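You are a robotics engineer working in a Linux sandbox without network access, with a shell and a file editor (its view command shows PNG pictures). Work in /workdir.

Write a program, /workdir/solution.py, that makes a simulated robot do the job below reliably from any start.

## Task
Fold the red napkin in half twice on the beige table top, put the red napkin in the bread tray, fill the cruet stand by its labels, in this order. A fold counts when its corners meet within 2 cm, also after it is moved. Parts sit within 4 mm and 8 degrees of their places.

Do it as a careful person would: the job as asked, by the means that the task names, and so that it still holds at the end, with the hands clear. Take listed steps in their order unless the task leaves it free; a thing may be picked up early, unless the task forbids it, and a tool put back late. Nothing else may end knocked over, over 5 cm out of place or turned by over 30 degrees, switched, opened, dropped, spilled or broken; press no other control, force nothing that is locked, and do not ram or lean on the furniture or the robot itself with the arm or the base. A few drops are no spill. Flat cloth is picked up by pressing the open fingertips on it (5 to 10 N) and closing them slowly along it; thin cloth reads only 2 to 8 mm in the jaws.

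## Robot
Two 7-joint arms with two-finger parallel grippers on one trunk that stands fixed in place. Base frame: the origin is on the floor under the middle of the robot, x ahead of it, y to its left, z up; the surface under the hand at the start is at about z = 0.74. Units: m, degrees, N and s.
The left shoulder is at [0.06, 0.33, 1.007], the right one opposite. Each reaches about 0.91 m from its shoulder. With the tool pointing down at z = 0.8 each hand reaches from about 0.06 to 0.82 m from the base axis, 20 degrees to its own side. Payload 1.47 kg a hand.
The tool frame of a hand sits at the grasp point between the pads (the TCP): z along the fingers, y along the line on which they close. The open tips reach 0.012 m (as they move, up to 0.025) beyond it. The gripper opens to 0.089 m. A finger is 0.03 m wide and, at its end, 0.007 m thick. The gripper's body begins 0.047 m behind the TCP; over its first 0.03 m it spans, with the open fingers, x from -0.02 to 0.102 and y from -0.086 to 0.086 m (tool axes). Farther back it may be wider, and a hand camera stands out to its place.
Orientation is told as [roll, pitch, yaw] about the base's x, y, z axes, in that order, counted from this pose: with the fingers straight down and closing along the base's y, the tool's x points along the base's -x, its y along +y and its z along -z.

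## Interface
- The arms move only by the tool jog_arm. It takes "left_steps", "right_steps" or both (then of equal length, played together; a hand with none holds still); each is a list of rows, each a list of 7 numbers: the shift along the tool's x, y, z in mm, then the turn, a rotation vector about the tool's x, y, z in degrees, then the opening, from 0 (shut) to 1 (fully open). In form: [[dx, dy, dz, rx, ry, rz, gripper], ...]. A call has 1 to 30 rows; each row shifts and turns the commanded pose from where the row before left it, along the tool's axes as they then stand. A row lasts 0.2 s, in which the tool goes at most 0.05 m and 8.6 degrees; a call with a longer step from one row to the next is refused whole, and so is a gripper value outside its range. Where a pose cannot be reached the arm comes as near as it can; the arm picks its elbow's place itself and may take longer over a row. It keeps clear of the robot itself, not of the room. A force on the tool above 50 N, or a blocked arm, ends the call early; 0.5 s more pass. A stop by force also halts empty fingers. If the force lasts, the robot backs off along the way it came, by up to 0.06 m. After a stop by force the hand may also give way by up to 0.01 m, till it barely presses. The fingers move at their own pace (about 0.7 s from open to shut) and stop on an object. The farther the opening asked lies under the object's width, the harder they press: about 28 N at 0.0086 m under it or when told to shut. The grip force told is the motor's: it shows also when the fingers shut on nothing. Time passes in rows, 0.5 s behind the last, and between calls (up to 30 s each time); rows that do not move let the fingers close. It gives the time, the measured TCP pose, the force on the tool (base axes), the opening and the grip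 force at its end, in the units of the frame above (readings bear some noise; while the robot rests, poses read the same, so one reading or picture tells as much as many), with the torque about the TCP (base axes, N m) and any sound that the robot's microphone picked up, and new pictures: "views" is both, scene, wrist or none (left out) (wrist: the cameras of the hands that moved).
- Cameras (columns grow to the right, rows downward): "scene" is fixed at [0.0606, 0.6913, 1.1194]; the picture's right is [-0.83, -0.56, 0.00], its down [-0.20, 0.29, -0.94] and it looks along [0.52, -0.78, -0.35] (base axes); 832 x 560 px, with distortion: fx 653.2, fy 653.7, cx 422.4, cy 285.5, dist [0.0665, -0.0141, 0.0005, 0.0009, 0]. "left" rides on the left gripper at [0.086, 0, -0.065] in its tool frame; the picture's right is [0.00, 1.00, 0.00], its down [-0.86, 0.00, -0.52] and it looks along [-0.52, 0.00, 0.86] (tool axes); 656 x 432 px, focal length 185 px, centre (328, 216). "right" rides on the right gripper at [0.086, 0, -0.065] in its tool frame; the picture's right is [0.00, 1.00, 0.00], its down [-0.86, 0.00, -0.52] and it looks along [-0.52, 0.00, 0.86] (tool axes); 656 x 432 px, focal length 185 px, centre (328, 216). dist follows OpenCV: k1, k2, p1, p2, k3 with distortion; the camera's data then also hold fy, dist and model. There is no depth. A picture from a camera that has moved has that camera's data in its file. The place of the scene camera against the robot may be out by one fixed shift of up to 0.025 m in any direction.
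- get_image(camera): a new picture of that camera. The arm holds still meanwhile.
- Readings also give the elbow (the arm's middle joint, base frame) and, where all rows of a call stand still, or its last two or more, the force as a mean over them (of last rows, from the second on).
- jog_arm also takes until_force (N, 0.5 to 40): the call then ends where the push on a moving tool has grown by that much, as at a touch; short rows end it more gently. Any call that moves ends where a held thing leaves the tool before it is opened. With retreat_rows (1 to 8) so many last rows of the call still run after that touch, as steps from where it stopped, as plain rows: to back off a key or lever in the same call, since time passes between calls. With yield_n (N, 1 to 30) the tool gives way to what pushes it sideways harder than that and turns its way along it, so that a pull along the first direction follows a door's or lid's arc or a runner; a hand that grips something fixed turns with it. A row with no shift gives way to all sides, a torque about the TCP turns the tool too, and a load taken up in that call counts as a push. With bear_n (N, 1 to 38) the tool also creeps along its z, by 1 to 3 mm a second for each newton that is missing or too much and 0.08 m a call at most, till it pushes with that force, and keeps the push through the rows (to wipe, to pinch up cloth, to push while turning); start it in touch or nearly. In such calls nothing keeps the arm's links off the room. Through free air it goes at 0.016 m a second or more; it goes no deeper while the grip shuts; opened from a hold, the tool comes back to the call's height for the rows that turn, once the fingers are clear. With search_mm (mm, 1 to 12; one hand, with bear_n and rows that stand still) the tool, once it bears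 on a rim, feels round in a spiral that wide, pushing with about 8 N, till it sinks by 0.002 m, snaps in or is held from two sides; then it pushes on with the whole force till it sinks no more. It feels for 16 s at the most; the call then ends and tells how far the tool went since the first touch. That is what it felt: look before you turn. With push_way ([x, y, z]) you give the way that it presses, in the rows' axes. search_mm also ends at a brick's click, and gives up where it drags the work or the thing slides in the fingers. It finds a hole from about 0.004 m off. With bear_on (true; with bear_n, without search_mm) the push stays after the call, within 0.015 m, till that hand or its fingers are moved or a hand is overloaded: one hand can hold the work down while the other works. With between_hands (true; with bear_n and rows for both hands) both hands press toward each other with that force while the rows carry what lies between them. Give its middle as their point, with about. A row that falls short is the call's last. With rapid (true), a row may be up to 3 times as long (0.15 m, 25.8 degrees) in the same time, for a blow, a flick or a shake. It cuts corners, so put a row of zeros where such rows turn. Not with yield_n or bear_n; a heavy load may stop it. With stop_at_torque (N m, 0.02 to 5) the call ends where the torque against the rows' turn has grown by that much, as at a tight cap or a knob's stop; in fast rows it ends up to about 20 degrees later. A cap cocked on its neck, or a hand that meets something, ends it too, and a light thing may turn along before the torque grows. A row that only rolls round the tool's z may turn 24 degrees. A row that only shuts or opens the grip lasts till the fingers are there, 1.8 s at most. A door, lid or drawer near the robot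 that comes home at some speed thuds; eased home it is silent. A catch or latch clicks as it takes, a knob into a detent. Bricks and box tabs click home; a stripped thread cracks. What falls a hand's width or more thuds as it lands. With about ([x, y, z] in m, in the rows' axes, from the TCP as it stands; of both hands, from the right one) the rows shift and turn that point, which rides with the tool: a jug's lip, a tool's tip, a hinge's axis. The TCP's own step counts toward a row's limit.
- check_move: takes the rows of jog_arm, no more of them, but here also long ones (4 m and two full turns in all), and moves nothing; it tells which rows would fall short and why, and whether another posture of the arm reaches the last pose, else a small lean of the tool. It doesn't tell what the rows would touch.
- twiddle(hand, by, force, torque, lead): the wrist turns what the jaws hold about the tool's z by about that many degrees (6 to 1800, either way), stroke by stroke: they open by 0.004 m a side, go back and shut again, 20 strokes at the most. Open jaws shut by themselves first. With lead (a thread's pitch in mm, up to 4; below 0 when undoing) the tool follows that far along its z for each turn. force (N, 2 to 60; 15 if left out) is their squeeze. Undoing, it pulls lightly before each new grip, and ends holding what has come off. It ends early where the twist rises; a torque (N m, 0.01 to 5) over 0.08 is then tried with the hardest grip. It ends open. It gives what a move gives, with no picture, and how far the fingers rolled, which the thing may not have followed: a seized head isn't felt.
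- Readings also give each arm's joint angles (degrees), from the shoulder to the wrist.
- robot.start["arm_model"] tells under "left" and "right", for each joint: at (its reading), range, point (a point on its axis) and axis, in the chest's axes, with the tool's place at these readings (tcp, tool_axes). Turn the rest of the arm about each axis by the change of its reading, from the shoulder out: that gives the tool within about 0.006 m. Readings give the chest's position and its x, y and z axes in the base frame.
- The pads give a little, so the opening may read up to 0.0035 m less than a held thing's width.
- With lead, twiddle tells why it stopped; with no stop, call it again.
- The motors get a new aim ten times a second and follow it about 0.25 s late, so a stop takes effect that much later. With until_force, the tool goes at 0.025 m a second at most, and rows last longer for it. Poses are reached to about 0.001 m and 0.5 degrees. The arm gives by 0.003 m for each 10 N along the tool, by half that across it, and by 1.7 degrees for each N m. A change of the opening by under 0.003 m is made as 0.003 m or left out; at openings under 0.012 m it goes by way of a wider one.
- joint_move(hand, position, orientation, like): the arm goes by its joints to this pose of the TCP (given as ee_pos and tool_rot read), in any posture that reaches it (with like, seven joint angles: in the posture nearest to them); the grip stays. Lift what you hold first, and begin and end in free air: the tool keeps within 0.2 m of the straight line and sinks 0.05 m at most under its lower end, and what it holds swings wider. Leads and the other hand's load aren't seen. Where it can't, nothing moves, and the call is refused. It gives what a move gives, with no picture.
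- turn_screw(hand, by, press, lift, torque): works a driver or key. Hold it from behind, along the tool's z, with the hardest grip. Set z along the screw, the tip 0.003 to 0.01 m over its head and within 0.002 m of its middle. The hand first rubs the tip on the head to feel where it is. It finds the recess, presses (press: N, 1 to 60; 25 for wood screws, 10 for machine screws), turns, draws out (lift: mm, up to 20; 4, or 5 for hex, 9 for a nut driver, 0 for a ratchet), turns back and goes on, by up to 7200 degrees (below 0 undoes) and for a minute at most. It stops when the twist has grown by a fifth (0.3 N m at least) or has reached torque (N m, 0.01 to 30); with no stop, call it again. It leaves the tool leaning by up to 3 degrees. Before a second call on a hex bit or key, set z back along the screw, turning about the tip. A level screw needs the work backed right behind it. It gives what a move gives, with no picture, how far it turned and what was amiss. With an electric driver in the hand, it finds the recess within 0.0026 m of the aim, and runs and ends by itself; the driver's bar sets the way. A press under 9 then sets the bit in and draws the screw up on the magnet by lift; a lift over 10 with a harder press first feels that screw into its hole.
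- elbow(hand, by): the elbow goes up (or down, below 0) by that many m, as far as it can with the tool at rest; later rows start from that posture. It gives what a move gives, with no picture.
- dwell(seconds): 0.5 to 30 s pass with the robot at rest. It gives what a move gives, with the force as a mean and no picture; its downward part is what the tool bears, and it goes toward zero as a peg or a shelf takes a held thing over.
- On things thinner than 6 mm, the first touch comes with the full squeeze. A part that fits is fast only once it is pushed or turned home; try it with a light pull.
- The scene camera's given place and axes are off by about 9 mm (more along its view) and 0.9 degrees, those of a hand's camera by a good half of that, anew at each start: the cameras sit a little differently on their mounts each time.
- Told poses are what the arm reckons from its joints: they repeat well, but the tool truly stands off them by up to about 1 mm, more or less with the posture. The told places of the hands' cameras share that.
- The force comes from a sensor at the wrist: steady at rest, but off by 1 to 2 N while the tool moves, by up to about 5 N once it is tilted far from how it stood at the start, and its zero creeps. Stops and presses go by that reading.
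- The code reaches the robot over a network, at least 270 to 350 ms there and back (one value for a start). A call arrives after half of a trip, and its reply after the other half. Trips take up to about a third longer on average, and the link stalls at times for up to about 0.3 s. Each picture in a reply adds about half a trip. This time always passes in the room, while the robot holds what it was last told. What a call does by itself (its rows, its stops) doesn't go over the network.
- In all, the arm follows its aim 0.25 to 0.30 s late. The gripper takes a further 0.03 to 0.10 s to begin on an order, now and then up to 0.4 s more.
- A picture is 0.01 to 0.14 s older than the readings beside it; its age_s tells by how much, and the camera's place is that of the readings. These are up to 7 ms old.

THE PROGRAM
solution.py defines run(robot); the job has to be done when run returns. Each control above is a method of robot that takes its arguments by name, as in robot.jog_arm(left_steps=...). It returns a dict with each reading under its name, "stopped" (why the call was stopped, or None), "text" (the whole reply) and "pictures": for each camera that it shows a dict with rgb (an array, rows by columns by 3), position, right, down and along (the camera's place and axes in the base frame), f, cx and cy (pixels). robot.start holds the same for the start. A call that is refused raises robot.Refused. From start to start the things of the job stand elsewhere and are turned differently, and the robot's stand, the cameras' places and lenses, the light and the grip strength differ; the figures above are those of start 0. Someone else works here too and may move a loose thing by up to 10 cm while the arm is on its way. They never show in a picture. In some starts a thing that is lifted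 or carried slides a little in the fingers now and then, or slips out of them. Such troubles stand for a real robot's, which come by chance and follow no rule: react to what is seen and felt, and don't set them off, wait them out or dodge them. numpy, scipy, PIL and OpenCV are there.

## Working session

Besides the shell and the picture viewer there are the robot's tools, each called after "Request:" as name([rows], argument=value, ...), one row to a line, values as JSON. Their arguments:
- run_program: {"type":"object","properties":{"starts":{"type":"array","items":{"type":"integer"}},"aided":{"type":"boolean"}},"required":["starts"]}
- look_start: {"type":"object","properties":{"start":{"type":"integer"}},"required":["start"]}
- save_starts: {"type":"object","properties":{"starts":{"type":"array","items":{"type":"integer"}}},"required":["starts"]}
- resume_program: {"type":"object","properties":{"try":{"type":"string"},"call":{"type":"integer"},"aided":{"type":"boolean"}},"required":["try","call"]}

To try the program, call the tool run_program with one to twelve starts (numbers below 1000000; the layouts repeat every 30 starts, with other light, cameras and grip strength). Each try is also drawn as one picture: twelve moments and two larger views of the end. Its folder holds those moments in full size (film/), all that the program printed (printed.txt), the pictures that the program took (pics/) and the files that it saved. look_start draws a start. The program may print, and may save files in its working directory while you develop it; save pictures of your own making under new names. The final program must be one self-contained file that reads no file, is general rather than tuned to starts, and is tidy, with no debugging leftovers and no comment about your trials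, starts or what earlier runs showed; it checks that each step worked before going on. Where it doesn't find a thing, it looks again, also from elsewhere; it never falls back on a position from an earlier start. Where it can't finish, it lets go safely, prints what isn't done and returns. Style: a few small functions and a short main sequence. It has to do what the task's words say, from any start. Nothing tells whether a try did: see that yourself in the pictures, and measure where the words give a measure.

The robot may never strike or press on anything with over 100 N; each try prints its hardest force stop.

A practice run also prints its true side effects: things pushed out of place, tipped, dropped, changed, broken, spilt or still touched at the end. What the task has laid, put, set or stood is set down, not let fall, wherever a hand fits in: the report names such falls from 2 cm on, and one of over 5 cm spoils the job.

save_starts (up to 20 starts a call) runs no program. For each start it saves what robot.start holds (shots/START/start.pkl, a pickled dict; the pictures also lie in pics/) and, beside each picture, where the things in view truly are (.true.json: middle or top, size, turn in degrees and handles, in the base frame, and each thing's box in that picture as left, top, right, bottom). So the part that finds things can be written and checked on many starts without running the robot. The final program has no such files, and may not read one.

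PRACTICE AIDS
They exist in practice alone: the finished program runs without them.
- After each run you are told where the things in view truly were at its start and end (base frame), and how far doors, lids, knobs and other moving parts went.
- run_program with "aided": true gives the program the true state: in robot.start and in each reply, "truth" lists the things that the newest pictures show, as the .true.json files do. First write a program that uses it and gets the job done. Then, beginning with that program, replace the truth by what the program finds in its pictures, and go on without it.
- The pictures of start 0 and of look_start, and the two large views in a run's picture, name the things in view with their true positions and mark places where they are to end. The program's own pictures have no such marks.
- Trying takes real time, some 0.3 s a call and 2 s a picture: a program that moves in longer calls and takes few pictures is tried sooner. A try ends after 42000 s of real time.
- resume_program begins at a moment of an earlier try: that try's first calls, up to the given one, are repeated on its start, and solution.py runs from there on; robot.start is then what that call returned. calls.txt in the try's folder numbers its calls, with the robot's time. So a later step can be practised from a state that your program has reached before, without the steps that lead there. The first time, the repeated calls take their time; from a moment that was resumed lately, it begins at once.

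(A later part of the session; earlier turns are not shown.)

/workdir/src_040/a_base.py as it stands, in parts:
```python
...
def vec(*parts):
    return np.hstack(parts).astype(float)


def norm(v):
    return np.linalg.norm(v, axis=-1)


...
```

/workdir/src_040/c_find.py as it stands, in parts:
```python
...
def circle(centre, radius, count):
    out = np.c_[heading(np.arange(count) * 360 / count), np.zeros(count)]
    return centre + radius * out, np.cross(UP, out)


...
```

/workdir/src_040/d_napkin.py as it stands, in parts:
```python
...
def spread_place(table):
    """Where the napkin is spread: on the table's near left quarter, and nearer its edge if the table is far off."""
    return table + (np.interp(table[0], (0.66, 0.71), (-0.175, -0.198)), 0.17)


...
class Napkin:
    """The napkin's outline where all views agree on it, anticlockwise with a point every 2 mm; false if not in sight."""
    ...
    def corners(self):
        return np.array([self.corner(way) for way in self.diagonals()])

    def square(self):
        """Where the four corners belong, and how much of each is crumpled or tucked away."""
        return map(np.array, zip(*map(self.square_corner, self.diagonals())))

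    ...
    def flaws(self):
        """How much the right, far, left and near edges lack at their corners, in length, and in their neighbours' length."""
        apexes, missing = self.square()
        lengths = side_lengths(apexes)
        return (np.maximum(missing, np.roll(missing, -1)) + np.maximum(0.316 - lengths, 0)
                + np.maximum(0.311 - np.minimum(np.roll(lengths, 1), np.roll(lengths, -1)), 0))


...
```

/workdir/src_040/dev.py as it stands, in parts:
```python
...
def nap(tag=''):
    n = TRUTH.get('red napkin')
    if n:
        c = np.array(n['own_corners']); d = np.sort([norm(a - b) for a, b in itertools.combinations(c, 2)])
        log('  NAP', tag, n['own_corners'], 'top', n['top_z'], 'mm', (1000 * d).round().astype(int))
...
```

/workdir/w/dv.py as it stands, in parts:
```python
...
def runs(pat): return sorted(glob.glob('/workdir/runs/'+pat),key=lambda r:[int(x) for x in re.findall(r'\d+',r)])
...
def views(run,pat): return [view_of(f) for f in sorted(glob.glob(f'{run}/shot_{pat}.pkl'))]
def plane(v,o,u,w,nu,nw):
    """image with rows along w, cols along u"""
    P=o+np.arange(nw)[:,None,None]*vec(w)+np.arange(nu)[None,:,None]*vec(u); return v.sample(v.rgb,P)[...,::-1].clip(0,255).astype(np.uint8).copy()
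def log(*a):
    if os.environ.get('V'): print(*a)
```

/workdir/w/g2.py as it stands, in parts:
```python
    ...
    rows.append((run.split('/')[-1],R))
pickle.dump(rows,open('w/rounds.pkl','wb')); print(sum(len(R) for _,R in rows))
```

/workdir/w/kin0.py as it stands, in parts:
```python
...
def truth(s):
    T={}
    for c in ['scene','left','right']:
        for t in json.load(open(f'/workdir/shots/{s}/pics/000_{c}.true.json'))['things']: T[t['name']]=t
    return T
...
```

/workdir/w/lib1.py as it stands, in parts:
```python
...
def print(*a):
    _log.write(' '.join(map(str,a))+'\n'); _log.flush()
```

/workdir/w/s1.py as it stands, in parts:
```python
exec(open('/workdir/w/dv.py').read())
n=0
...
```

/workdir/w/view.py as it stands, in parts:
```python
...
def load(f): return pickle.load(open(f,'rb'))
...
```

```bash
cd /workdir; sed -n 9,30p runs/040_start911/log.txt | cut -c1-200; sed -n 528,543p runs/040_start919/log.txt | cut -c1-200; sed -n 481,496p runs/040_start900/log.txt | cut -c1-200;  sed -n 468,483p runs/040_start905/log.txt | cut -c1-200; head -30 runs/040_start911/calls.txt | cut -c1-220; ls runs/040_start911 | grep -v shot_
```

```text
MOVE herbs left 0 0.015 spins -29 -29 [0.674 0.174 0.74 ] t 24.5
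  low 1.16 err [-0.1  1.9] tilt 0 z [0.74, 0.802]
  way [0.09 0.09 0.05 0.02 0.02 0.02 0.02 0.02 0.02 0.02 0.02 0.02 0.02 0.02]
  #24 t47.3 STOP stopped in row 6 (left hand): the held thing left the tool; the commanded pose is now the 
#27 t51.0 wall62 herbs-done left [  0.581   0.083   0.929 -28.8     0.      0.   ] q [25. 22.  1. 94. -0. 64. -3.] F [0.1, -0.5, -0.7] w 0.0887
#27 t51.0 wall62 herbs-done right [  0.141  -0.283   1.302 -60.      0.      0.   ] q [ 31. -45.  -0.  90.  -0. 135.  91.] F [0.3, 0.1, -0.4] w 0.0887
  NAP herbs-done [[0.343, 0.159, 0.741], [0.401, 0.073, 0.74], [0.514, 0.017, 0.741], [0.408, 0.085, 0.783]] top 0.796 mm [ 45 104 107 126 133 222]
  END False err [140. 174.] tilt 90 z [0.735, 0.777]
  cruet pepper [ 0.711 -0.292  0.74 ] 1.74
  cruet vinegar [ 0.647 -0.204  0.74 ] 1.62
  cruet oil [ 0.631 -0.256  0.74 ] 1.59
  cruet salt [ 0.667 -0.356  0.74 ] 1.33
  cruet herbs [0.547 0.02  0.74 ] 0.52
SCENE [ 0.672 -0.016  0.4  ] 0.67 [  0.444  -0.243 -10.2  ] 0.73 [0, 1, 2, 3, 4]
  cmp salt:1 pepper:1 oil:2 vinegar:2 herbs:MISSING ['herbs']
  cruet pepper [ 0.715 -0.292  0.74 ] 1.74
  cruet vinegar [ 0.647 -0.204  0.74 ] 1.67
  cruet oil [ 0.631 -0.256  0.74 ] 1.59
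  cruet salt [ 0.667 -0.356  0.74 ] 1.34
  cruet herbs [0.547 0.016 0.74 ] 0.47
SCENE [ 0.673 -0.017  0.325] 0.66 [  0.444  -0.242 -10.5  ] 0.72 [0, 1, 2, 3, 4]
  cmp salt:1 pepper:4 oil:2 vinegar:2 herbs:MISSING ['herbs']
MOVE salt right 15 0.005 spins -122 -11 None t 1974.2
  stand [ 0.669 -0.021 -0.125] 0.65 err [-1.7 -0.7] tilt 0 z [0.74, 0.765]
  low 1.07 err [-0.2  0.3] tilt 0 z [0.74, 0.802]
  way [0.02 0.05 0.05 0.05 0.05 0.05 0.05 0.05 0.03 0.03 0.03 0.05 0.05 0.05]
  #800 t1998.5 STOP stopped in row 4 (right hand): the held thing left the tool; the commanded pose is now the
#803 t2002.1 wall5887 salt-done left [ 0.28   0.419  1.1   20.2    0.059  0.128] q [-21. -46.  -0. 133.  -0.  94.  -1.] F [0.3, 0.2, -0.4] w 0.0888
#803 t2002.1 wall5887 salt-done right [   0.55    -0.289    0.93  -110.7     -5.161  -13.657] q [ 44.  14. -37. 108.  -5.  67. 120.] F [-0.5, -1.3, 0.5] w 0.0888
  NAP salt-done [[0.308, -0.127, 0.745], [0.307, -0.146, 0.745], [0.301, -0.152, 0.751], [0.317, -0.129, 0.76]] top 0.763 mm [10 18 19 25 27 29]
  END False err [ 92.5 370.3] tilt 90 z [0.738, 0.774]
  cruet vinegar [ 0.654 -0.245  0.74 ] 1.6
  cruet pepper [ 0.57  -0.225  0.74 ] 1.46
  cruet oil [ 0.642 -0.313  0.74 ] 1.22
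  cruet herbs [0.738 0.067 0.74 ] 1.17
  cruet salt [ 0.622 -0.333  0.74 ] 0.87
SCENE [ 0.672 -0.019  0.25 ] 0.56 [ 0.392 -0.219 10.95 ] 0.72 [0, 1, 2, 3, 4]
  cmp salt:61 pepper:1 oil:3 vinegar:2 herbs:2 ['salt']
MOVE pepper left 15 0.013 spins -41 -39 None t 1833.8
  stand [ 0.721 -0.018  0.025] 0.74 err [-0.4  1.7] tilt 0 z [0.74, 0.765]
  low 1.27 err [-0.3  1.4] tilt 0 z [0.74, 0.802]
  way [0.02 0.02 0.02 0.02 0.03 0.03 0.03 0.05 0.05 0.05 0.05 0.05 0.05 0.05]
  #781 t1859.9 STOP stopped in row 10 (left hand): the held thing left the tool; the commanded pose is now the
#784 t1863.4 wall5503 pepper-done left [  0.672  -0.006   0.93  -40.     11.72   -9.835] q [ 26.  36.   3.  77.   2.  52. -13.] F [0.3, 1.0, 0.2] w 0.0888
#784 t1863.4 wall5503 pepper-done right [  0.142  -0.283   1.302 -60.1     0.037   0.137] q [ 31. -45.  -0.  90.  -0. 135.  91.] F [1.1, 0.2, -1.5] w 0.0888
  NAP pepper-done [[0.397, -0.162, 0.748], [0.364, -0.191, 0.745], [0.37, -0.158, 0.753], [0.382, -0.16, 0.745]] top 0.772 mm [15 15 28 34 36 44]
  END False err [94.6 18.7] tilt 90 z [0.734, 0.778]
  cruet oil [ 0.678 -0.249  0.74 ] 1.76
  cruet herbs [0.726 0.167 0.74 ] 1.61
  cruet vinegar [ 0.734 -0.205  0.74 ] 1.57
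  cruet salt [ 0.846 -0.325  0.74 ] 1.38
  cruet pepper [ 0.85  -0.201  0.74 ] 0.58
SCENE [ 0.722 -0.017 -0.275] 0.69 [ 0.435 -0.246  0.75 ] 0.77 [0, 1, 2, 3, 4]
  cmp salt:3 pepper:MISSING oil:3 vinegar:1 herbs:2 ['pepper']
MOVE salt right 28 0.01 spins -63 30 None t 1772.6
  stand [ 0.771 -0.018 -0.575] 0.67 err [-0.4  1.6] tilt 0 z [0.74, 0.765]
  low 1.24 err [-0.1  0.8] tilt 0 z [0.74, 0.802]
  way [0.05 0.06 0.06 0.06 0.06 0.05 0.05 0.03 0.03 0.03 0.05 0.05 0.05 0.05]
  #724 t1799.2 STOP stopped in row 5 (right hand): the held thing left the tool; the commanded pose is now the
#727 t1802.9 wall4622 salt-done left [ 0.28   0.42   1.1   20.1    0.128 -0.06 ] q [-21. -46.  -0. 133.  -0.  94.  -2.] F [-0.3, -0.9, -0.1] w 0.0887
#727 t1802.9 wall4622 salt-done right [  0.642  -0.312   0.929 -53.574  16.226 -22.452] q [ 26.  16. -19. 110. -28.  45.  80.] F [1.2, 0.5, 0.2] w 0.0887
  NAP salt-done [[0.431, -0.141, 0.753], [0.457, -0.138, 0.747], [0.438, -0.129, 0.754], [0.425, -0.149, 0.745]] top 0.771 mm [13 14 22 25 27 34]
  END False err [182.6 439.5] tilt 90 z [0.736, 0.776]
  cruet vinegar [ 0.723 -0.187  0.74 ] 1.61
  cruet herbs [0.783 0.173 0.74 ] 1.57
  cruet pepper [ 0.687 -0.263  0.74 ] 1.54
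  cruet oil [ 0.759 -0.271  0.74 ] 1.5
  cruet salt [ 0.659 -0.247  0.74 ] 0.87
SCENE [ 0.775 -0.019  0.025] 0.61 [ 0.526 -0.197  2.25 ] 0.72 [0, 1, 2, 3, 4]
  cmp salt:131 pepper:2 oil:2 vinegar:2 herbs:4 ['salt']
1 5.8 s joint_move
2 6.2 s get_image
3 7.1 s get_image
4 13.7 s joint_move
5 14.2 s get_image
6 15.8 s joint_move
7 17.6 s joint_move
8 18.8 s jog_arm
9 19.1 s get_image
10 19.7 s get_image
11 21.7 s jog_arm
12 22.0 s get_image
13 22.6 s get_image
14 24.5 s jog_arm
15 24.9 s get_image
16 25.4 s get_image
17 33.6 s joint_move
18 37.4 s joint_move
19 38.7 s jog_arm
20 39.0 s get_image
21 41.8 s jog_arm
22 43.8 s jog_arm
23 45.1 s jog_arm
24 47.3 s jog_arm
25 48.8 s jog_arm
26 51.0 s jog_arm
27 51.4 s get_image
28 54.8 s joint_move
29 57.3 s joint_move
30 58.5 s jog_arm
calls.txt
film
film.png
log.txt
pics
printed.txt
solution.py
```

```bash
cd /workdir; for d in runs/0[2-4]*; do awk -v d=$(basename $d) '/^MOVE/{n++; m=$2" "$3" "$4; dz=""} /^  way/{w=$0; sub(/  way /,"",w)} /down dz/{dz=$(NF-1)" "$NF} /^  END/{ if (($2=="False" && w!="") || (dz!="" && (dz+0>0.006 && dz+0<0.0145 || dz+0>0.0215))) print d, n, m, $2, dz, w, $0; w=""; tot++} END{if(n) print d, n > "/tmp/cnt_" d}' $d/log.txt 2>/dev/null; done | sed 's/ END//' | cut -c1-210; cat /tmp/cnt_* | awk '{n++; s+=$2} END{print n, s}'; rm /tmp/cnt_*
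```

```text
029_start609 3 pepper right 40 False 0.0026 0.0315 [0.02 0.02 0.02 0.02 0.02 0.02 0.02 0.05 0.05 0.05 0.05 0.05 0.05 0.05]   False err [-15.4 315.7] tilt 0 z [0.74, 0.802]
029_start609 4 pepper right 40 False 0.0039 0.0315 [0.02 0.02 0.02 0.05 0.05 0.05 0.05 0.05 0.05 0.05 0.05 0.05 0.05 0.05]   False err [-16.6 315.3] tilt 0 z [0.74, 0.802]
029_start609 7 oil right 28 False 0.0176 0.0315 [0.02 0.02 0.02 0.02 0.02 0.02 0.03 0.03 0.03 0.05 0.05 0.05 0.05 0.05]   False err [ 80.5 294.1] tilt 0 z [0.74, 0.835]
030_start633 9 salt left 15 False -0.0022 0.0321 [0.02 0.05 0.09 0.09 0.09 0.09 0.1  0.1  0.1  0.1  0.13 0.13 0.13 0.13]   False err [ 90.3 200.1] tilt 90 z [0.733, 0.779]
030_start639 1 herbs left 0 False 0.0159 0.0272 [0.02 0.02 0.02 0.02 0.02 0.02 0.02 0.02 0.02 0.02 0.02 0.02 0.02 0.02]   False err [109.5  26. ] tilt 0 z [0.74, 0.802]
030_start643 7 vinegar right 0 False 0.0255 0.0317 [0.02 0.02 0.05 0.05 0.05 0.05 0.05 0.05 0.05 0.05 0.05 0.05 0.05 0.06]   False err [ 14.9 162.4] tilt 0 z [0.74, 0.835]
030_start647 9 vinegar left 28 True 0.0061 0.032 [0.02 0.02 0.02 0.02 0.02 0.02 0.03 0.03 0.05 0.05 0.07 0.07 0.07 0.07]   True err [-0.4 -0.8] tilt 0 z [0.745, 0.84]
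031_start662 5 vinegar right 28 False -0.0001 0.0315 [0.05 0.05 0.05 0.05 0.05 0.05 0.05 0.05 0.05 0.05 0.05 0.05 0.05 0.05]   False err [-61.7 137.3] tilt 0 z [0.74, 0.835]
031_start662 6 vinegar right 28 False -0.0001 0.0315 [0.05 0.05 0.05 0.05 0.05 0.05 0.05 0.05 0.05 0.05 0.05 0.05 0.05 0.05]   False err [-62.8 137.8] tilt 0 z [0.74, 0.835]
031_start662 7 vinegar right 28 False -0.0001 0.0315 [0.05 0.05 0.05 0.05 0.05 0.05 0.05 0.05 0.05 0.05 0.05 0.05 0.05 0.05]   False err [-62.8 136.3] tilt 0 z [0.74, 0.835]
031_start662 8 vinegar right 28 False -0.0004 0.0315 [0.05 0.05 0.05 0.05 0.05 0.05 0.05 0.05 0.05 0.05 0.05 0.05 0.05 0.05]   False err [-62.3 135. ] tilt 0 z [0.74, 0.835]
031_start662 9 vinegar right 28 False 0.0005 0.0315 [0.05 0.05 0.05 0.05 0.05 0.05 0.05 0.05 0.05 0.05 0.05 0.05 0.05 0.05]   False err [-62.8 134.5] tilt 0 z [0.74, 0.835]
032_start695 1 herbs left 15 False  [0.09 0.09 0.05 0.02 0.02 0.02 0.05 0.05 0.05 0.05 0.05 0.05 0.02 0.02]   False err [138.  218.3] tilt 90 z [0.736, 0.776]
040_start900 2 pepper left 15 False  [0.02 0.02 0.02 0.02 0.03 0.03 0.03 0.05 0.05 0.05 0.05 0.05 0.05 0.05]   False err [94.6 18.7] tilt 90 z [0.734, 0.778]
040_start901 4 pepper left 15 False 0.0182 0.0267 [0.02 0.02 0.02 0.02 0.03 0.03 0.03 0.03 0.03 0.03 0.05 0.05 0.05 0.05]   False err [115.7 260.6] tilt 0 z [0.74, 0.802]
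040_start905 2 salt right 28 False  [0.05 0.06 0.06 0.06 0.06 0.05 0.05 0.03 0.03 0.03 0.05 0.05 0.05 0.05]   False err [182.6 439.5] tilt 90 z [0.736, 0.776]
040_start911 1 herbs left 0 False  [0.09 0.09 0.05 0.02 0.02 0.02 0.02 0.02 0.02 0.02 0.02 0.02 0.02 0.02]   False err [140. 174.] tilt 90 z [0.735, 0.777]
040_start916 3 pepper left 0 False 0.0167 0.0276 [0.02 0.02 0.02 0.03 0.03 0.03 0.03 0.03 0.03 0.03 0.05 0.05 0.05 0.06]   False err [ 97.1 248.2] tilt 0 z [0.74, 0.802]
040_start919 1 salt right 15 False  [0.02 0.05 0.05 0.05 0.05 0.05 0.05 0.05 0.03 0.03 0.03 0.05 0.05 0.05]   False err [ 92.5 370.3] tilt 90 z [0.738, 0.774]
040_start923 2 salt left 15 True 0.0062 0.0296 [0.02 0.02 0.02 0.02 0.03 0.03 0.03 0.03 0.03 0.05 0.05 0.05 0.05 0.05]   True err [-1.9  1.7] tilt 0 z [0.745, 0.807]
123 449
```

```bash
cd /workdir; cat w/sheet.py; cat > w/b1.py <<'E'
exec(open('/workdir/w/dv.py').read())
run=runs(sys.argv[1])[0]; ims=[]
for r in eval(sys.argv[2]):
    vs=views(run,f'*_look{r}')[:2]; T=vs[0].T
    a,b=[plane(v,vec(T+(.08,.42),.742),(0,-.0018,0),(-.0018,0,0),290,270) for v in vs]
    im=np.hstack([a[:,:140],b[:,140:]]); cv2.putText(im,str(r),(3,14),0,.5,(255,255,255),1)
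    for c in vs[0].truth['red napkin']['own_corners']: cv2.circle(im,(int((T[1]+.42-c[1])/.0018),int((T[0]+.08-c[0])/.0018)),3,(0,255,0),1)
    ims.append(im)
while len(ims)%5: ims.append(0*ims[0])
cv2.imwrite('w/a.jpg',np.vstack([np.hstack(ims[i:i+5]) for i in range(0,len(ims),5)]))
E
python3 w/b1.py 040_start902 "range(12,32)"
```

```text
import cv2,sys,numpy as np
def sheet(paths,out,cols,scale=1.0,crop=None,labels=None):
    ims=[]
    for i,p in enumerate(paths):
        im=cv2.imread(p) if isinstance(p,str) else p
        if crop: im=im[crop[1]:crop[3],crop[0]:crop[2]]
        im=cv2.resize(im,None,fx=scale,fy=scale,interpolation=cv2.INTER_AREA if scale<1 else cv2.INTER_CUBIC)
        im=im.copy()
        if labels: cv2.putText(im,str(labels[i]),(4,16),0,0.55,(255,255,0),2)
        ims.append(im)
    h=max(i.shape[0] for i in ims); w=max(i.shape[1] for i in ims)
    rows=(len(ims)+cols-1)//cols
    S=np.zeros((rows*h,cols*w,3),np.uint8)
    for k,im in enumerate(ims):
        S[k//cols*h:k//cols*h+im.shape[0],k%cols*w:k%cols*w+im.shape[1]]=im
    cv2.imwrite(out,S)
```

View /workdir/w/a.jpg

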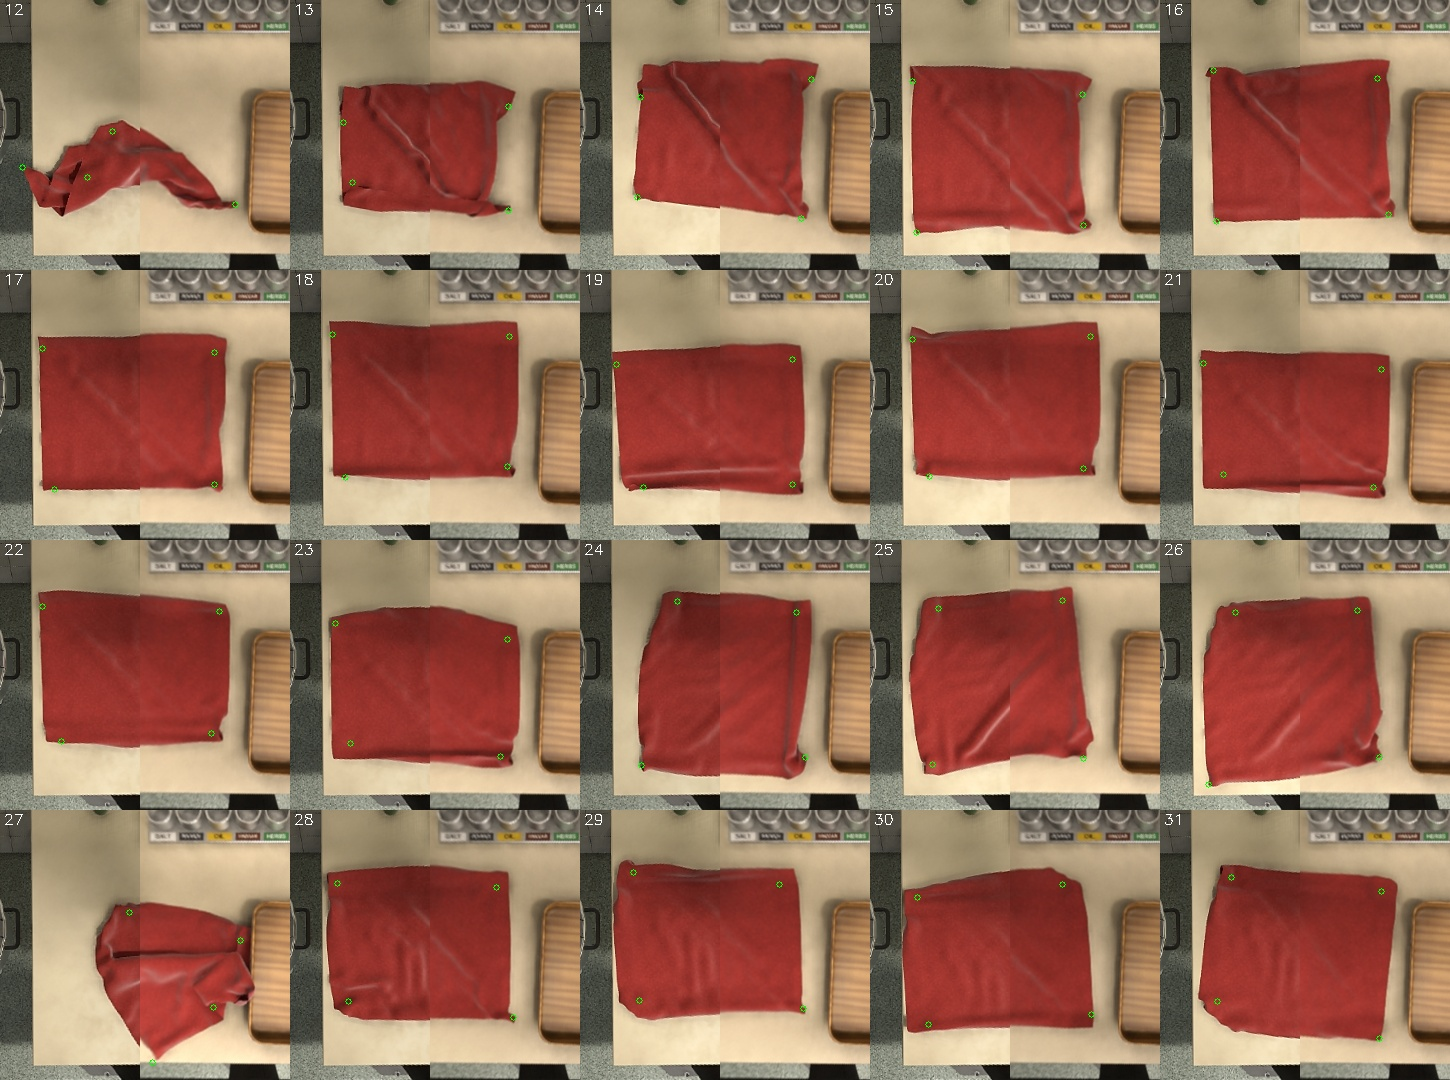

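```bash
cd /workdir; grep -l "rapid" w/*.py src_*/*.py runs/*/solution.py 2>/dev/null | head; ls runs | cut -c1-3 | uniq -c | tr '\n' ' '; python3 w/b1.py 040_start916 "range(6,46,2)"
```

```text
w/e36.py
src_036/f_cloth.py
runs/036_start780/solution.py
runs/036_start781/solution.py
runs/036_start782/solution.py
runs/036_start783/solution.py
runs/036_start784/solution.py
runs/036_start785/solution.py
runs/036_start786/solution.py
runs/036_start791/solution.py
      1 003       6 004       1 005      10 006      12 007       4 008       6 009       1 010       1 011       6 012       1 013       1 014       2 015       1 016       1 017       6 018       1 019       1 020       1 021       1 022       1 023       1 024       6 025       6 026      12 027      12 028      12 029      12 030      12 031      12 032      12 033       1 034      12 035      12 036      12 037      12 038      12 039      12 040 
```

View /workdir/w/a.jpg

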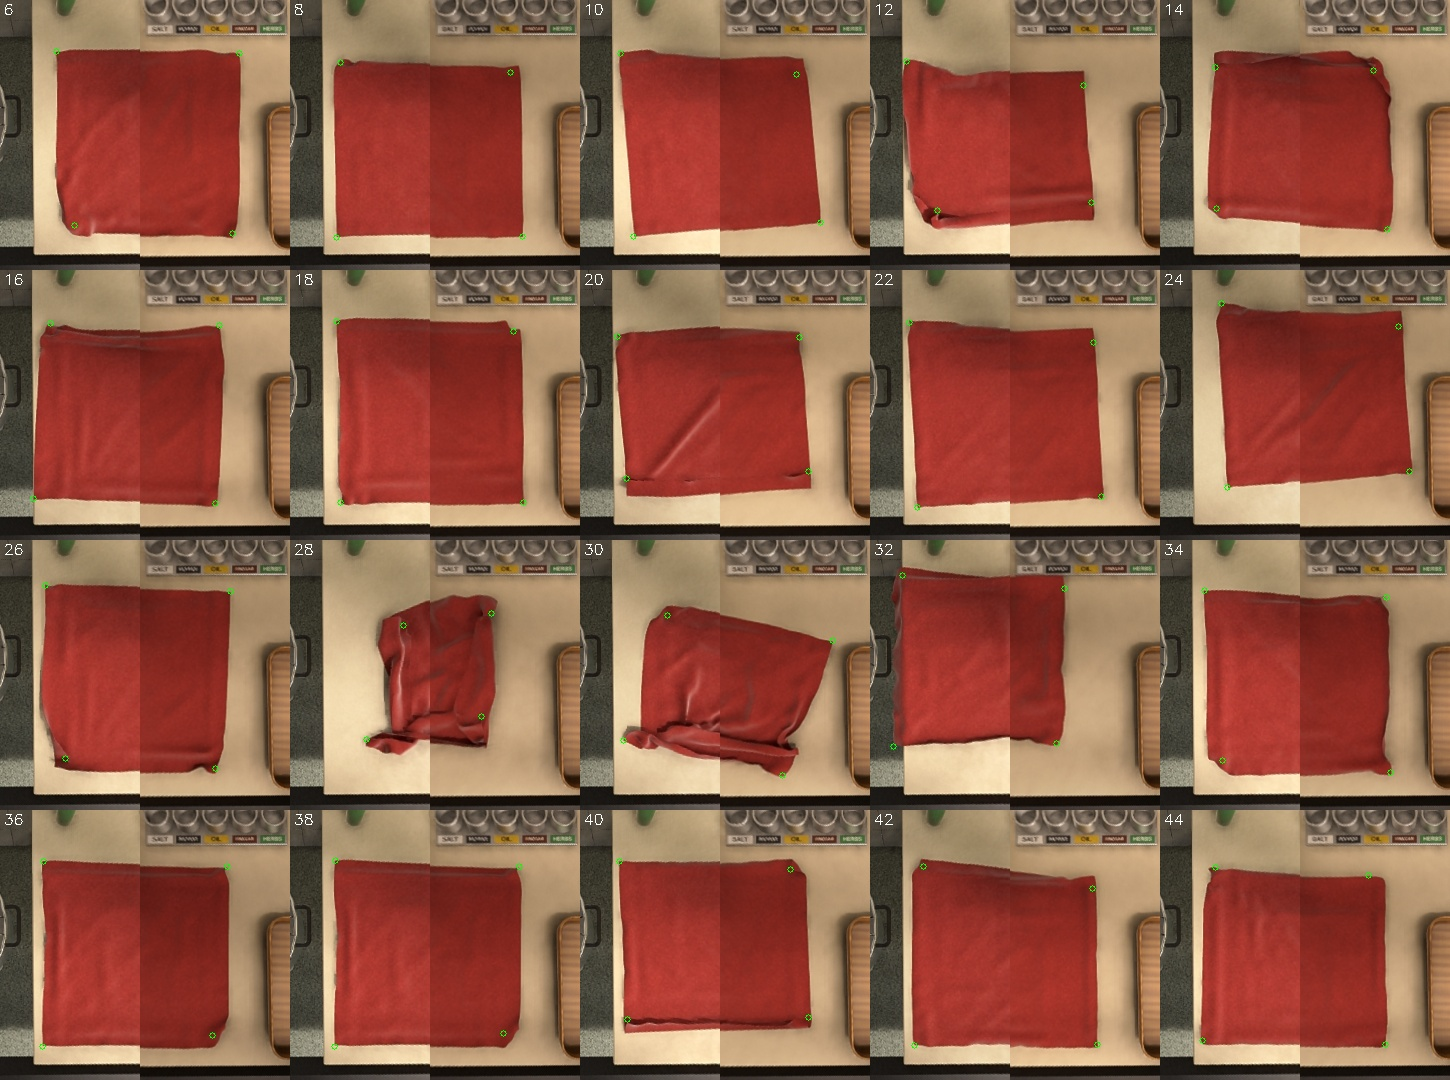

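```bash
cd /workdir; grep -n rapid -B6 -A3 w/e36.py | cut -c1-200 | head -40; sed -n 60,100p runs/040_start916/log.txt | cut -c1-210
```

```text
229-    return sweep_up(rig, {"left": pose}, outward, FOLD_DEPTH, rise, least)
230-
231-
232-def shake(rig, hands, way):
233-    """Shake the hanging napkin to and fro, so that its layers part and tucks fall open."""
234-    rig.move({hand: [*(dict(by=vec(step * way, 0)) for step in (0.03, -0.06, 0.06, -0.06, 0.06, -0.03)), dict(rows=4)]
235:              for hand in hands}, step=0.1, rapid=True)
236-
237-
238-def grip_fold(rig, scene, way, rise, least):
#92 t242.3 wall651 laid right [ 0.508  0.043  0.768 89.8   -0.2   -0.099] q [ 59.  39. -22.  99.  20.  46. -62.] F [0.3, 0.5, 0.1] w 0.0021
  ELBOW None [ 19. -30.  -7. 134.  -3.  75. 103.] [105.  13. -60.  97.  12.  76. 133.]
ROUND 6 call 100 area 1.019 [0.326 0.329 0.322 0.3  ] [0.005 0.004 0.008 0.016] t 257.1 wall 671
  NAP  [[0.234, 0.286, 0.741], [0.219, 0.002, 0.756], [0.544, -0.011, 0.744], [0.547, 0.319, 0.741]] top 0.76 mm [285 315 325 330 429 456]
pair True False [ 0.52  0.3   0.77 90.69  0.    0.  ] [ 0.52  0.    0.77 90.69  0.    0.  ]
#103 t269.2 wall692 pinched left [ 0.501  0.302  0.782 90.5    0.099  0.101] q [  7.  14.  -3. 135.   1.  32.  93.] F [0.4, 0.3, 0.0] w 0.0021
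#103 t269.2 wall692 pinched right [ 0.504  0.001  0.781 90.6    0.099  0.101] q [ 26.  31.  11. 108.  -9.  42. -48.] F [0.4, 0.1, 0.1] w 0.0021
  #105 t276.3 STOP stopped in row 8 (right hand): the force on the tool changed by as much as was asked; the 
  taut 0.3006 0.3129 0.3156
LAB [3, 0, 1, 2]
targets [[0.565, 0.184], [0.307, 0.063]] span 0.285 [0.005 0.006] missing 0.0126
  NAP half [[0.558, 0.197, 0.764], [0.291, 0.075, 0.74], [0.211, 0.175, 0.813], [0.517, 0.316, 0.814]] top 0.84 mm [135 147 295 337 339 351]
F1 abort
#110 t290.7 wall777 laid left [  0.269   0.328   0.769  90.238 -14.601   0.243] q [  7. -14.  -7. 168.  -3.  40.  93.] F [-0.2, 0.5, 3.3] w 0.0021
#110 t290.7 wall777 laid right [ 0.261  0.017  0.768 90.2    0.201 -0.199] q [ 25.  12.  33. 143. -15.  28. -19.] F [0.5, 0.2, 0.1] w 0.0021
ROUND 7 call 115 area 0.958 [0.296 0.327 0.304 0.337] [0.004 0.006 0.005 0.002] t 300.8 wall 798
  NAP  [[0.543, 0.338, 0.763], [0.553, 0.02, 0.741], [0.276, 0.006, 0.747], [0.271, 0.342, 0.743]] top 0.763 mm [273 277 319 336 426 428]
pair True False [ 0.53  0.33  0.77 90.73  0.    0.  ] [  0.53   0.03   0.77 -89.27   0.     0.  ]
#118 t310.0 wall821 pinched left [ 0.51   0.33   0.781 90.8    0.103 -0.199] q [  5.  15.  -5. 133.   3.  32.  88.] F [0.4, 0.2, 0.3] w 0.0021
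#118 t310.0 wall821 pinched right [  0.513   0.035   0.781 -89.4     0.299   0.103] q [ 20.  37.  22. 101. -18.  46. 140.] F [0.3, 0.1, -0.1] w 0.0021
#120 t318.2 wall858 laid left [ 0.509  0.325  0.77  89.9    0.001  0.3  ] q [  4.  16.  -4. 133.   1.  30.  90.] F [0.3, 0.0, 0.6] w 0.0021
#120 t318.2 wall858 laid right [  0.51    0.023   0.771 -89.901   0.199   0.5  ] q [ 18.  36.  22. 104. -19.  43. 140.] F [0.4, 0.3, 2.3] w 0.0021
ROUND 8 call 125 area 0.978 [0.301 0.331 0.317 0.33 ] [0.005 0.003 0.008 0.002] t 325.1 wall 877
  NAP  [[0.527, 0.329, 0.755], [0.509, 0.023, 0.741], [0.214, 0.002, 0.741], [0.213, 0.336, 0.742]] top 0.759 mm [296 307 314 334 431 453]
SMOOTH left 0.008 [  0.49   0.3    0.77 -43.54   0.     0.  ]
ROUND 9 call 132 area 0.979 [0.303 0.332 0.333 0.328] [0.005 0.004 0.002 0.002] t 342.4 wall 900
  NAP  [[0.558, 0.35, 0.748], [0.519, 0.038, 0.741], [0.227, 0.013, 0.741], [0.226, 0.346, 0.742]] top 0.758 mm [293 315 332 333 425 472]
pair True False [ 0.53  0.32  0.77 85.7   0.    0.  ] [  0.51   0.04   0.77 -94.3    0.     0.  ]
#135 t351.2 wall922 pinched left [ 0.514  0.325  0.782 85.7   -0.122 -0.292] q [  4.  16.  -3. 132.   2.  33.  84.] F [0.3, 0.2, 0.1] w 0.0021
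#135 t351.2 wall922 pinched right [  0.497   0.042   0.782 -94.6     0.207   0.084] q [ 23.  35.  20. 103. -16.  45. 146.] F [0.2, 0.0, -0.1] w 0.0073
#137 t359.4 wall955 laid left [ 0.509  0.319  0.77  90.3    0.001 -0.2  ] q [  3.  16.  -1. 133.   1.  30.  91.] F [0.5, 0.2, 0.4] w 0.0021
#137 t359.4 wall955 laid right [  0.508   0.027   0.769 -90.2     0.      0.   ] q [ 21.  37.  20. 103. -17.  44. 140.] F [0.3, 0.2, -0.3] w 0.0073
ROUND 10 call 142 area 0.99 [0.29  0.327 0.327 0.331] [0.005 0.009 0.003 0.002] t 366.4 wall 972
  NAP  [[0.544, 0.347, 0.748], [0.506, 0.031, 0.742], [0.24, -0.012, 0.741], [0.214, 0.323, 0.741]] top 0.755 mm [269 318 331 336 413 470]
SMOOTH right 0.009 [ 0.5   0.06  0.77 44.06  0.    0.  ]
ROUND 11 call 149 area 0.976 [0.291 0.333 0.324 0.33 ] [0.005 0.004 0.003 0.003] t 384.0 wall 994
  NAP  [[0.572, 0.316, 0.748], [0.534, -0.001, 0.744], [0.267, -0.038, 0.741], [0.244, 0.297, 0.741]] top 0.756 mm [270 319 329 336 416 467]
pair True False [0.55 0.01 0.77 3.44 0.   0.  ] [ 0.29 -0.01  0.77  3.44  0.    0.  ]
#152 t394.4 wall1015 pinched left [ 0.544  0.022  0.783  3.2   -0.083 -0.305] q [ 21.  34.  13. 103. -10.  44.  42.] F [0.0, 0.1, 0.0] w 0.0024
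#152 t394.4 wall1015 pinched right [0.286 0.007 0.782 3.6   0.1   0.006] q [ 29.   9.  26. 142.  -8.  30.  59.] F [0.3, -0.1, -0.2] w 0.0021
#154 t403.4 wall1053 laid left [ 0.261  0.297  0.773 90.1   -0.038 22.   ] q [  6. -21.  22. 175. -21.  36. 134.] F [0.7, -2.5, 0.4] w 0.0024
```

```bash
cd /workdir; cat > w/b2.py <<'E'
exec(open('/workdir/w/dv.py').read())
from multiprocessing import Pool
def one(run):
    L=open(run+'/log.txt').read().split('\n'); out=[]; ev=[]
    for i,l in enumerate(L):
        w=l.split()
        if not w: continue
        if w[0]=='ROUND':
            r=dict(run=run[-12:],k=int(w[1]),area=float(w[5]),ev=ev,t=float(w[-3])); ev=[]
            try: r['c']=np.array(eval(L[i+1][L[i+1].index('[['):L[i+1].index(']]')+2]))
            except Exception: continue
            if r['area']>.75:
                vs=views(run,f'*_look{w[1]}')[:2]
                if len(vs)<2: continue
                r['T']=vs[0].T; n=Napkin(vs,spread_place(r['T'])); r['apex'],r['miss']=n.square(); r['flaws']=n.flaws(); r['corners']=n.corners()
            out.append(r)
        else: ev.append(l)
    return out
R=[r for p in ('036','037','038','039','040') for r in runs(p+'_*')]
with Pool(2) as P: D=P.map(one,R)
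pickle.dump(D,open('w/rounds.pkl','wb')); print(sum(map(len,D)))
E
time python3 w/b2.py
```

```text
1928
real	3m23.990s
user	6m33.938s
sys	0m9.443s
```

```bash
cd /workdir; cat > w/b3.py <<'E'
import pickle,numpy as np,re,collections
D=pickle.load(open('w/rounds.pkl','rb')); norm=lambda v:np.linalg.norm(v,axis=-1)
def tuck(r): return norm(r['c'][:,None,:2]-r['apex']).min(1)
def arr(l): return [np.array(list(map(float,x.split()))) for x in re.findall(r'\[([^\]]*)\]',l)]
S=collections.defaultdict(list); rows=[]
for R in D:
  for a,b in zip(R,R[1:]):
    if 'apex' not in a or 'apex' not in b or b['k']!=a['k']+1: continue
    ev=b['ev']; pr=[l for l in ev if l.startswith('pair')]; ld=[l for l in ev if ' laid ' in l]; sm=[l for l in ev if l.startswith('SMOOTH')]
    ta,tb=tuck(a),tuck(b)
    if sm and not pr:
        for l in sm:
            p=arr(l)[0]; i=norm(a['c'][:,:2]-p[:2]).argmin(); S['smooth','bad' if ta[i]>.012 else 'ok'].append(tb[i]>.012)
        continue
    if len(pr)!=1 or len(ld)!=2 or not pr[0].startswith('pair True') or any(l.startswith(('targets','F1','HELD','LAB')) for l in ev): continue
    P=arr(pr[0]); Q=[arr(l)[0] for l in ld]; held=[norm(a['c'][:,:2]-p[:2]).argmin() for p in P]
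    if held[0]==held[1] or max(norm(a['c'][i,:2]-p[:2]) for i,p in zip(held,P))>.07: continue
    src='near' if (P[0][0]+P[1][0])/2<a['c'][:,0].mean()-.08 else 'far' if (P[0][0]+P[1][0])/2>a['c'][:,0].mean()+.08 else 'right'
    dst='near' if Q[0][0]<b['c'][:,0].mean() else 'far'
    for i in range(4):
        role='heldL' if i==held[0] else 'heldR' if i==held[1] else 'freeL' if b['c'][i,1]>b['c'][:,1].mean() else 'freeR'
        S[src+'>'+dst,role,'bad' if ta[i]>.012 else 'ok'].append(tb[i]>.012)
        S['T%.2f'%a['T'][0]+dst,role,'bad' if ta[i]>.012 else 'ok'].append(tb[i]>.012)
for k in sorted({k[0] for k in S}):
    print(k.ljust(12),'  '.join(f"{' '.join(j[1:])} {sum(S[j])}/{len(S[j])}" for j in sorted(S) if j[0]==k))
E
python3 w/b3.py
```

```text
Traceback (most recent call last):
  File "/workdir/w/b3.py", line 16, in <module>
    P=arr(pr[0]); Q=[arr(l)[0] for l in ld]; held=[norm(a['c'][:,:2]-p[:2]).argmin() for p in P]
                     ~~~^^^
  File "/workdir/w/b3.py", line 4, in arr
    def arr(l): return [np.array(list(map(float,x.split()))) for x in re.findall(r'\[([^\]]*)\]',l)]
                                 ~~~~^^^^^^^^^^^^^^^^^^^^^^
ValueError: could not convert string to float: '0.7,'
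```

```bash
cd /workdir; sed -i "s/x.split()/x.replace(',',' ').split()/" w/b3.py; python3 w/b3.py
```

```text
T0.56far     freeL bad 33/50  freeL ok 3/37  freeR bad 22/44  freeR ok 0/43  heldL bad 30/34  heldL ok 9/53  heldR bad 25/28  heldR ok 12/59
T0.56near    freeL bad 4/8  freeL ok 0/13  freeR bad 6/7  freeR ok 3/14  heldL bad 8/9  heldL ok 10/12  heldR bad 7/7  heldR ok 11/14
T0.61far     freeL bad 26/46  freeL ok 2/29  freeR bad 28/47  freeR ok 0/28  heldL bad 33/36  heldL ok 9/39  heldR bad 25/29  heldR ok 9/46
T0.61near    freeL bad 27/37  freeL ok 5/16  freeR bad 25/36  freeR ok 1/17  heldL bad 20/24  heldL ok 8/29  heldR bad 15/17  heldR ok 13/36
T0.66far     freeL bad 19/37  freeL ok 4/45  freeR bad 34/53  freeR ok 0/29  heldL bad 22/26  heldL ok 11/56  heldR bad 30/35  heldR ok 11/47
T0.66near    freeL bad 23/38  freeL ok 6/45  freeR bad 36/49  freeR ok 3/34  heldL bad 18/22  heldL ok 14/61  heldR bad 32/34  heldR ok 16/49
T0.71far     freeL bad 8/18  freeL ok 2/12  freeR bad 5/16  freeR ok 0/14  heldL bad 9/10  heldL ok 4/20  heldR bad 7/9  heldR ok 4/21
T0.71near    freeL bad 4/14  freeL ok 2/14  freeR bad 7/17  freeR ok 1/11  heldL bad 8/8  heldL ok 4/20  heldR bad 4/5  heldR ok 7/23
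far>far      freeL bad 54/98  freeL ok 4/75  freeR bad 56/109  freeR ok 0/64  heldL bad 49/55  heldL ok 17/118  heldR bad 64/71  heldR ok 22/102
far>near     freeL bad 1/1  freeL ok 0/4  freeR bad 2/3  freeR ok 0/2  heldL bad 2/3  heldL ok 2/2  heldR bad 1/1  heldR ok 4/4
near>far     freeL ok 1/6  freeR bad 3/4  freeR ok 0/2  heldL bad 3/3  heldL ok 3/3  heldR bad 3/3  heldR ok 2/3
near>near    freeL bad 40/69  freeL ok 5/52  freeR bad 55/81  freeR ok 3/40  heldL bad 32/36  heldL ok 12/85  heldR bad 36/40  heldR ok 19/81
right>far    freeL bad 32/53  freeL ok 6/42  freeR bad 30/47  freeR ok 0/48  heldL bad 42/48  heldL ok 13/47  heldR bad 20/27  heldR ok 12/68
right>near   freeL bad 17/27  freeL ok 8/32  freeR bad 17/25  freeR ok 5/34  heldL bad 20/24  heldL ok 22/35  heldR bad 21/22  heldR ok 24/37
smooth       bad 193/279  ok 4/98
```

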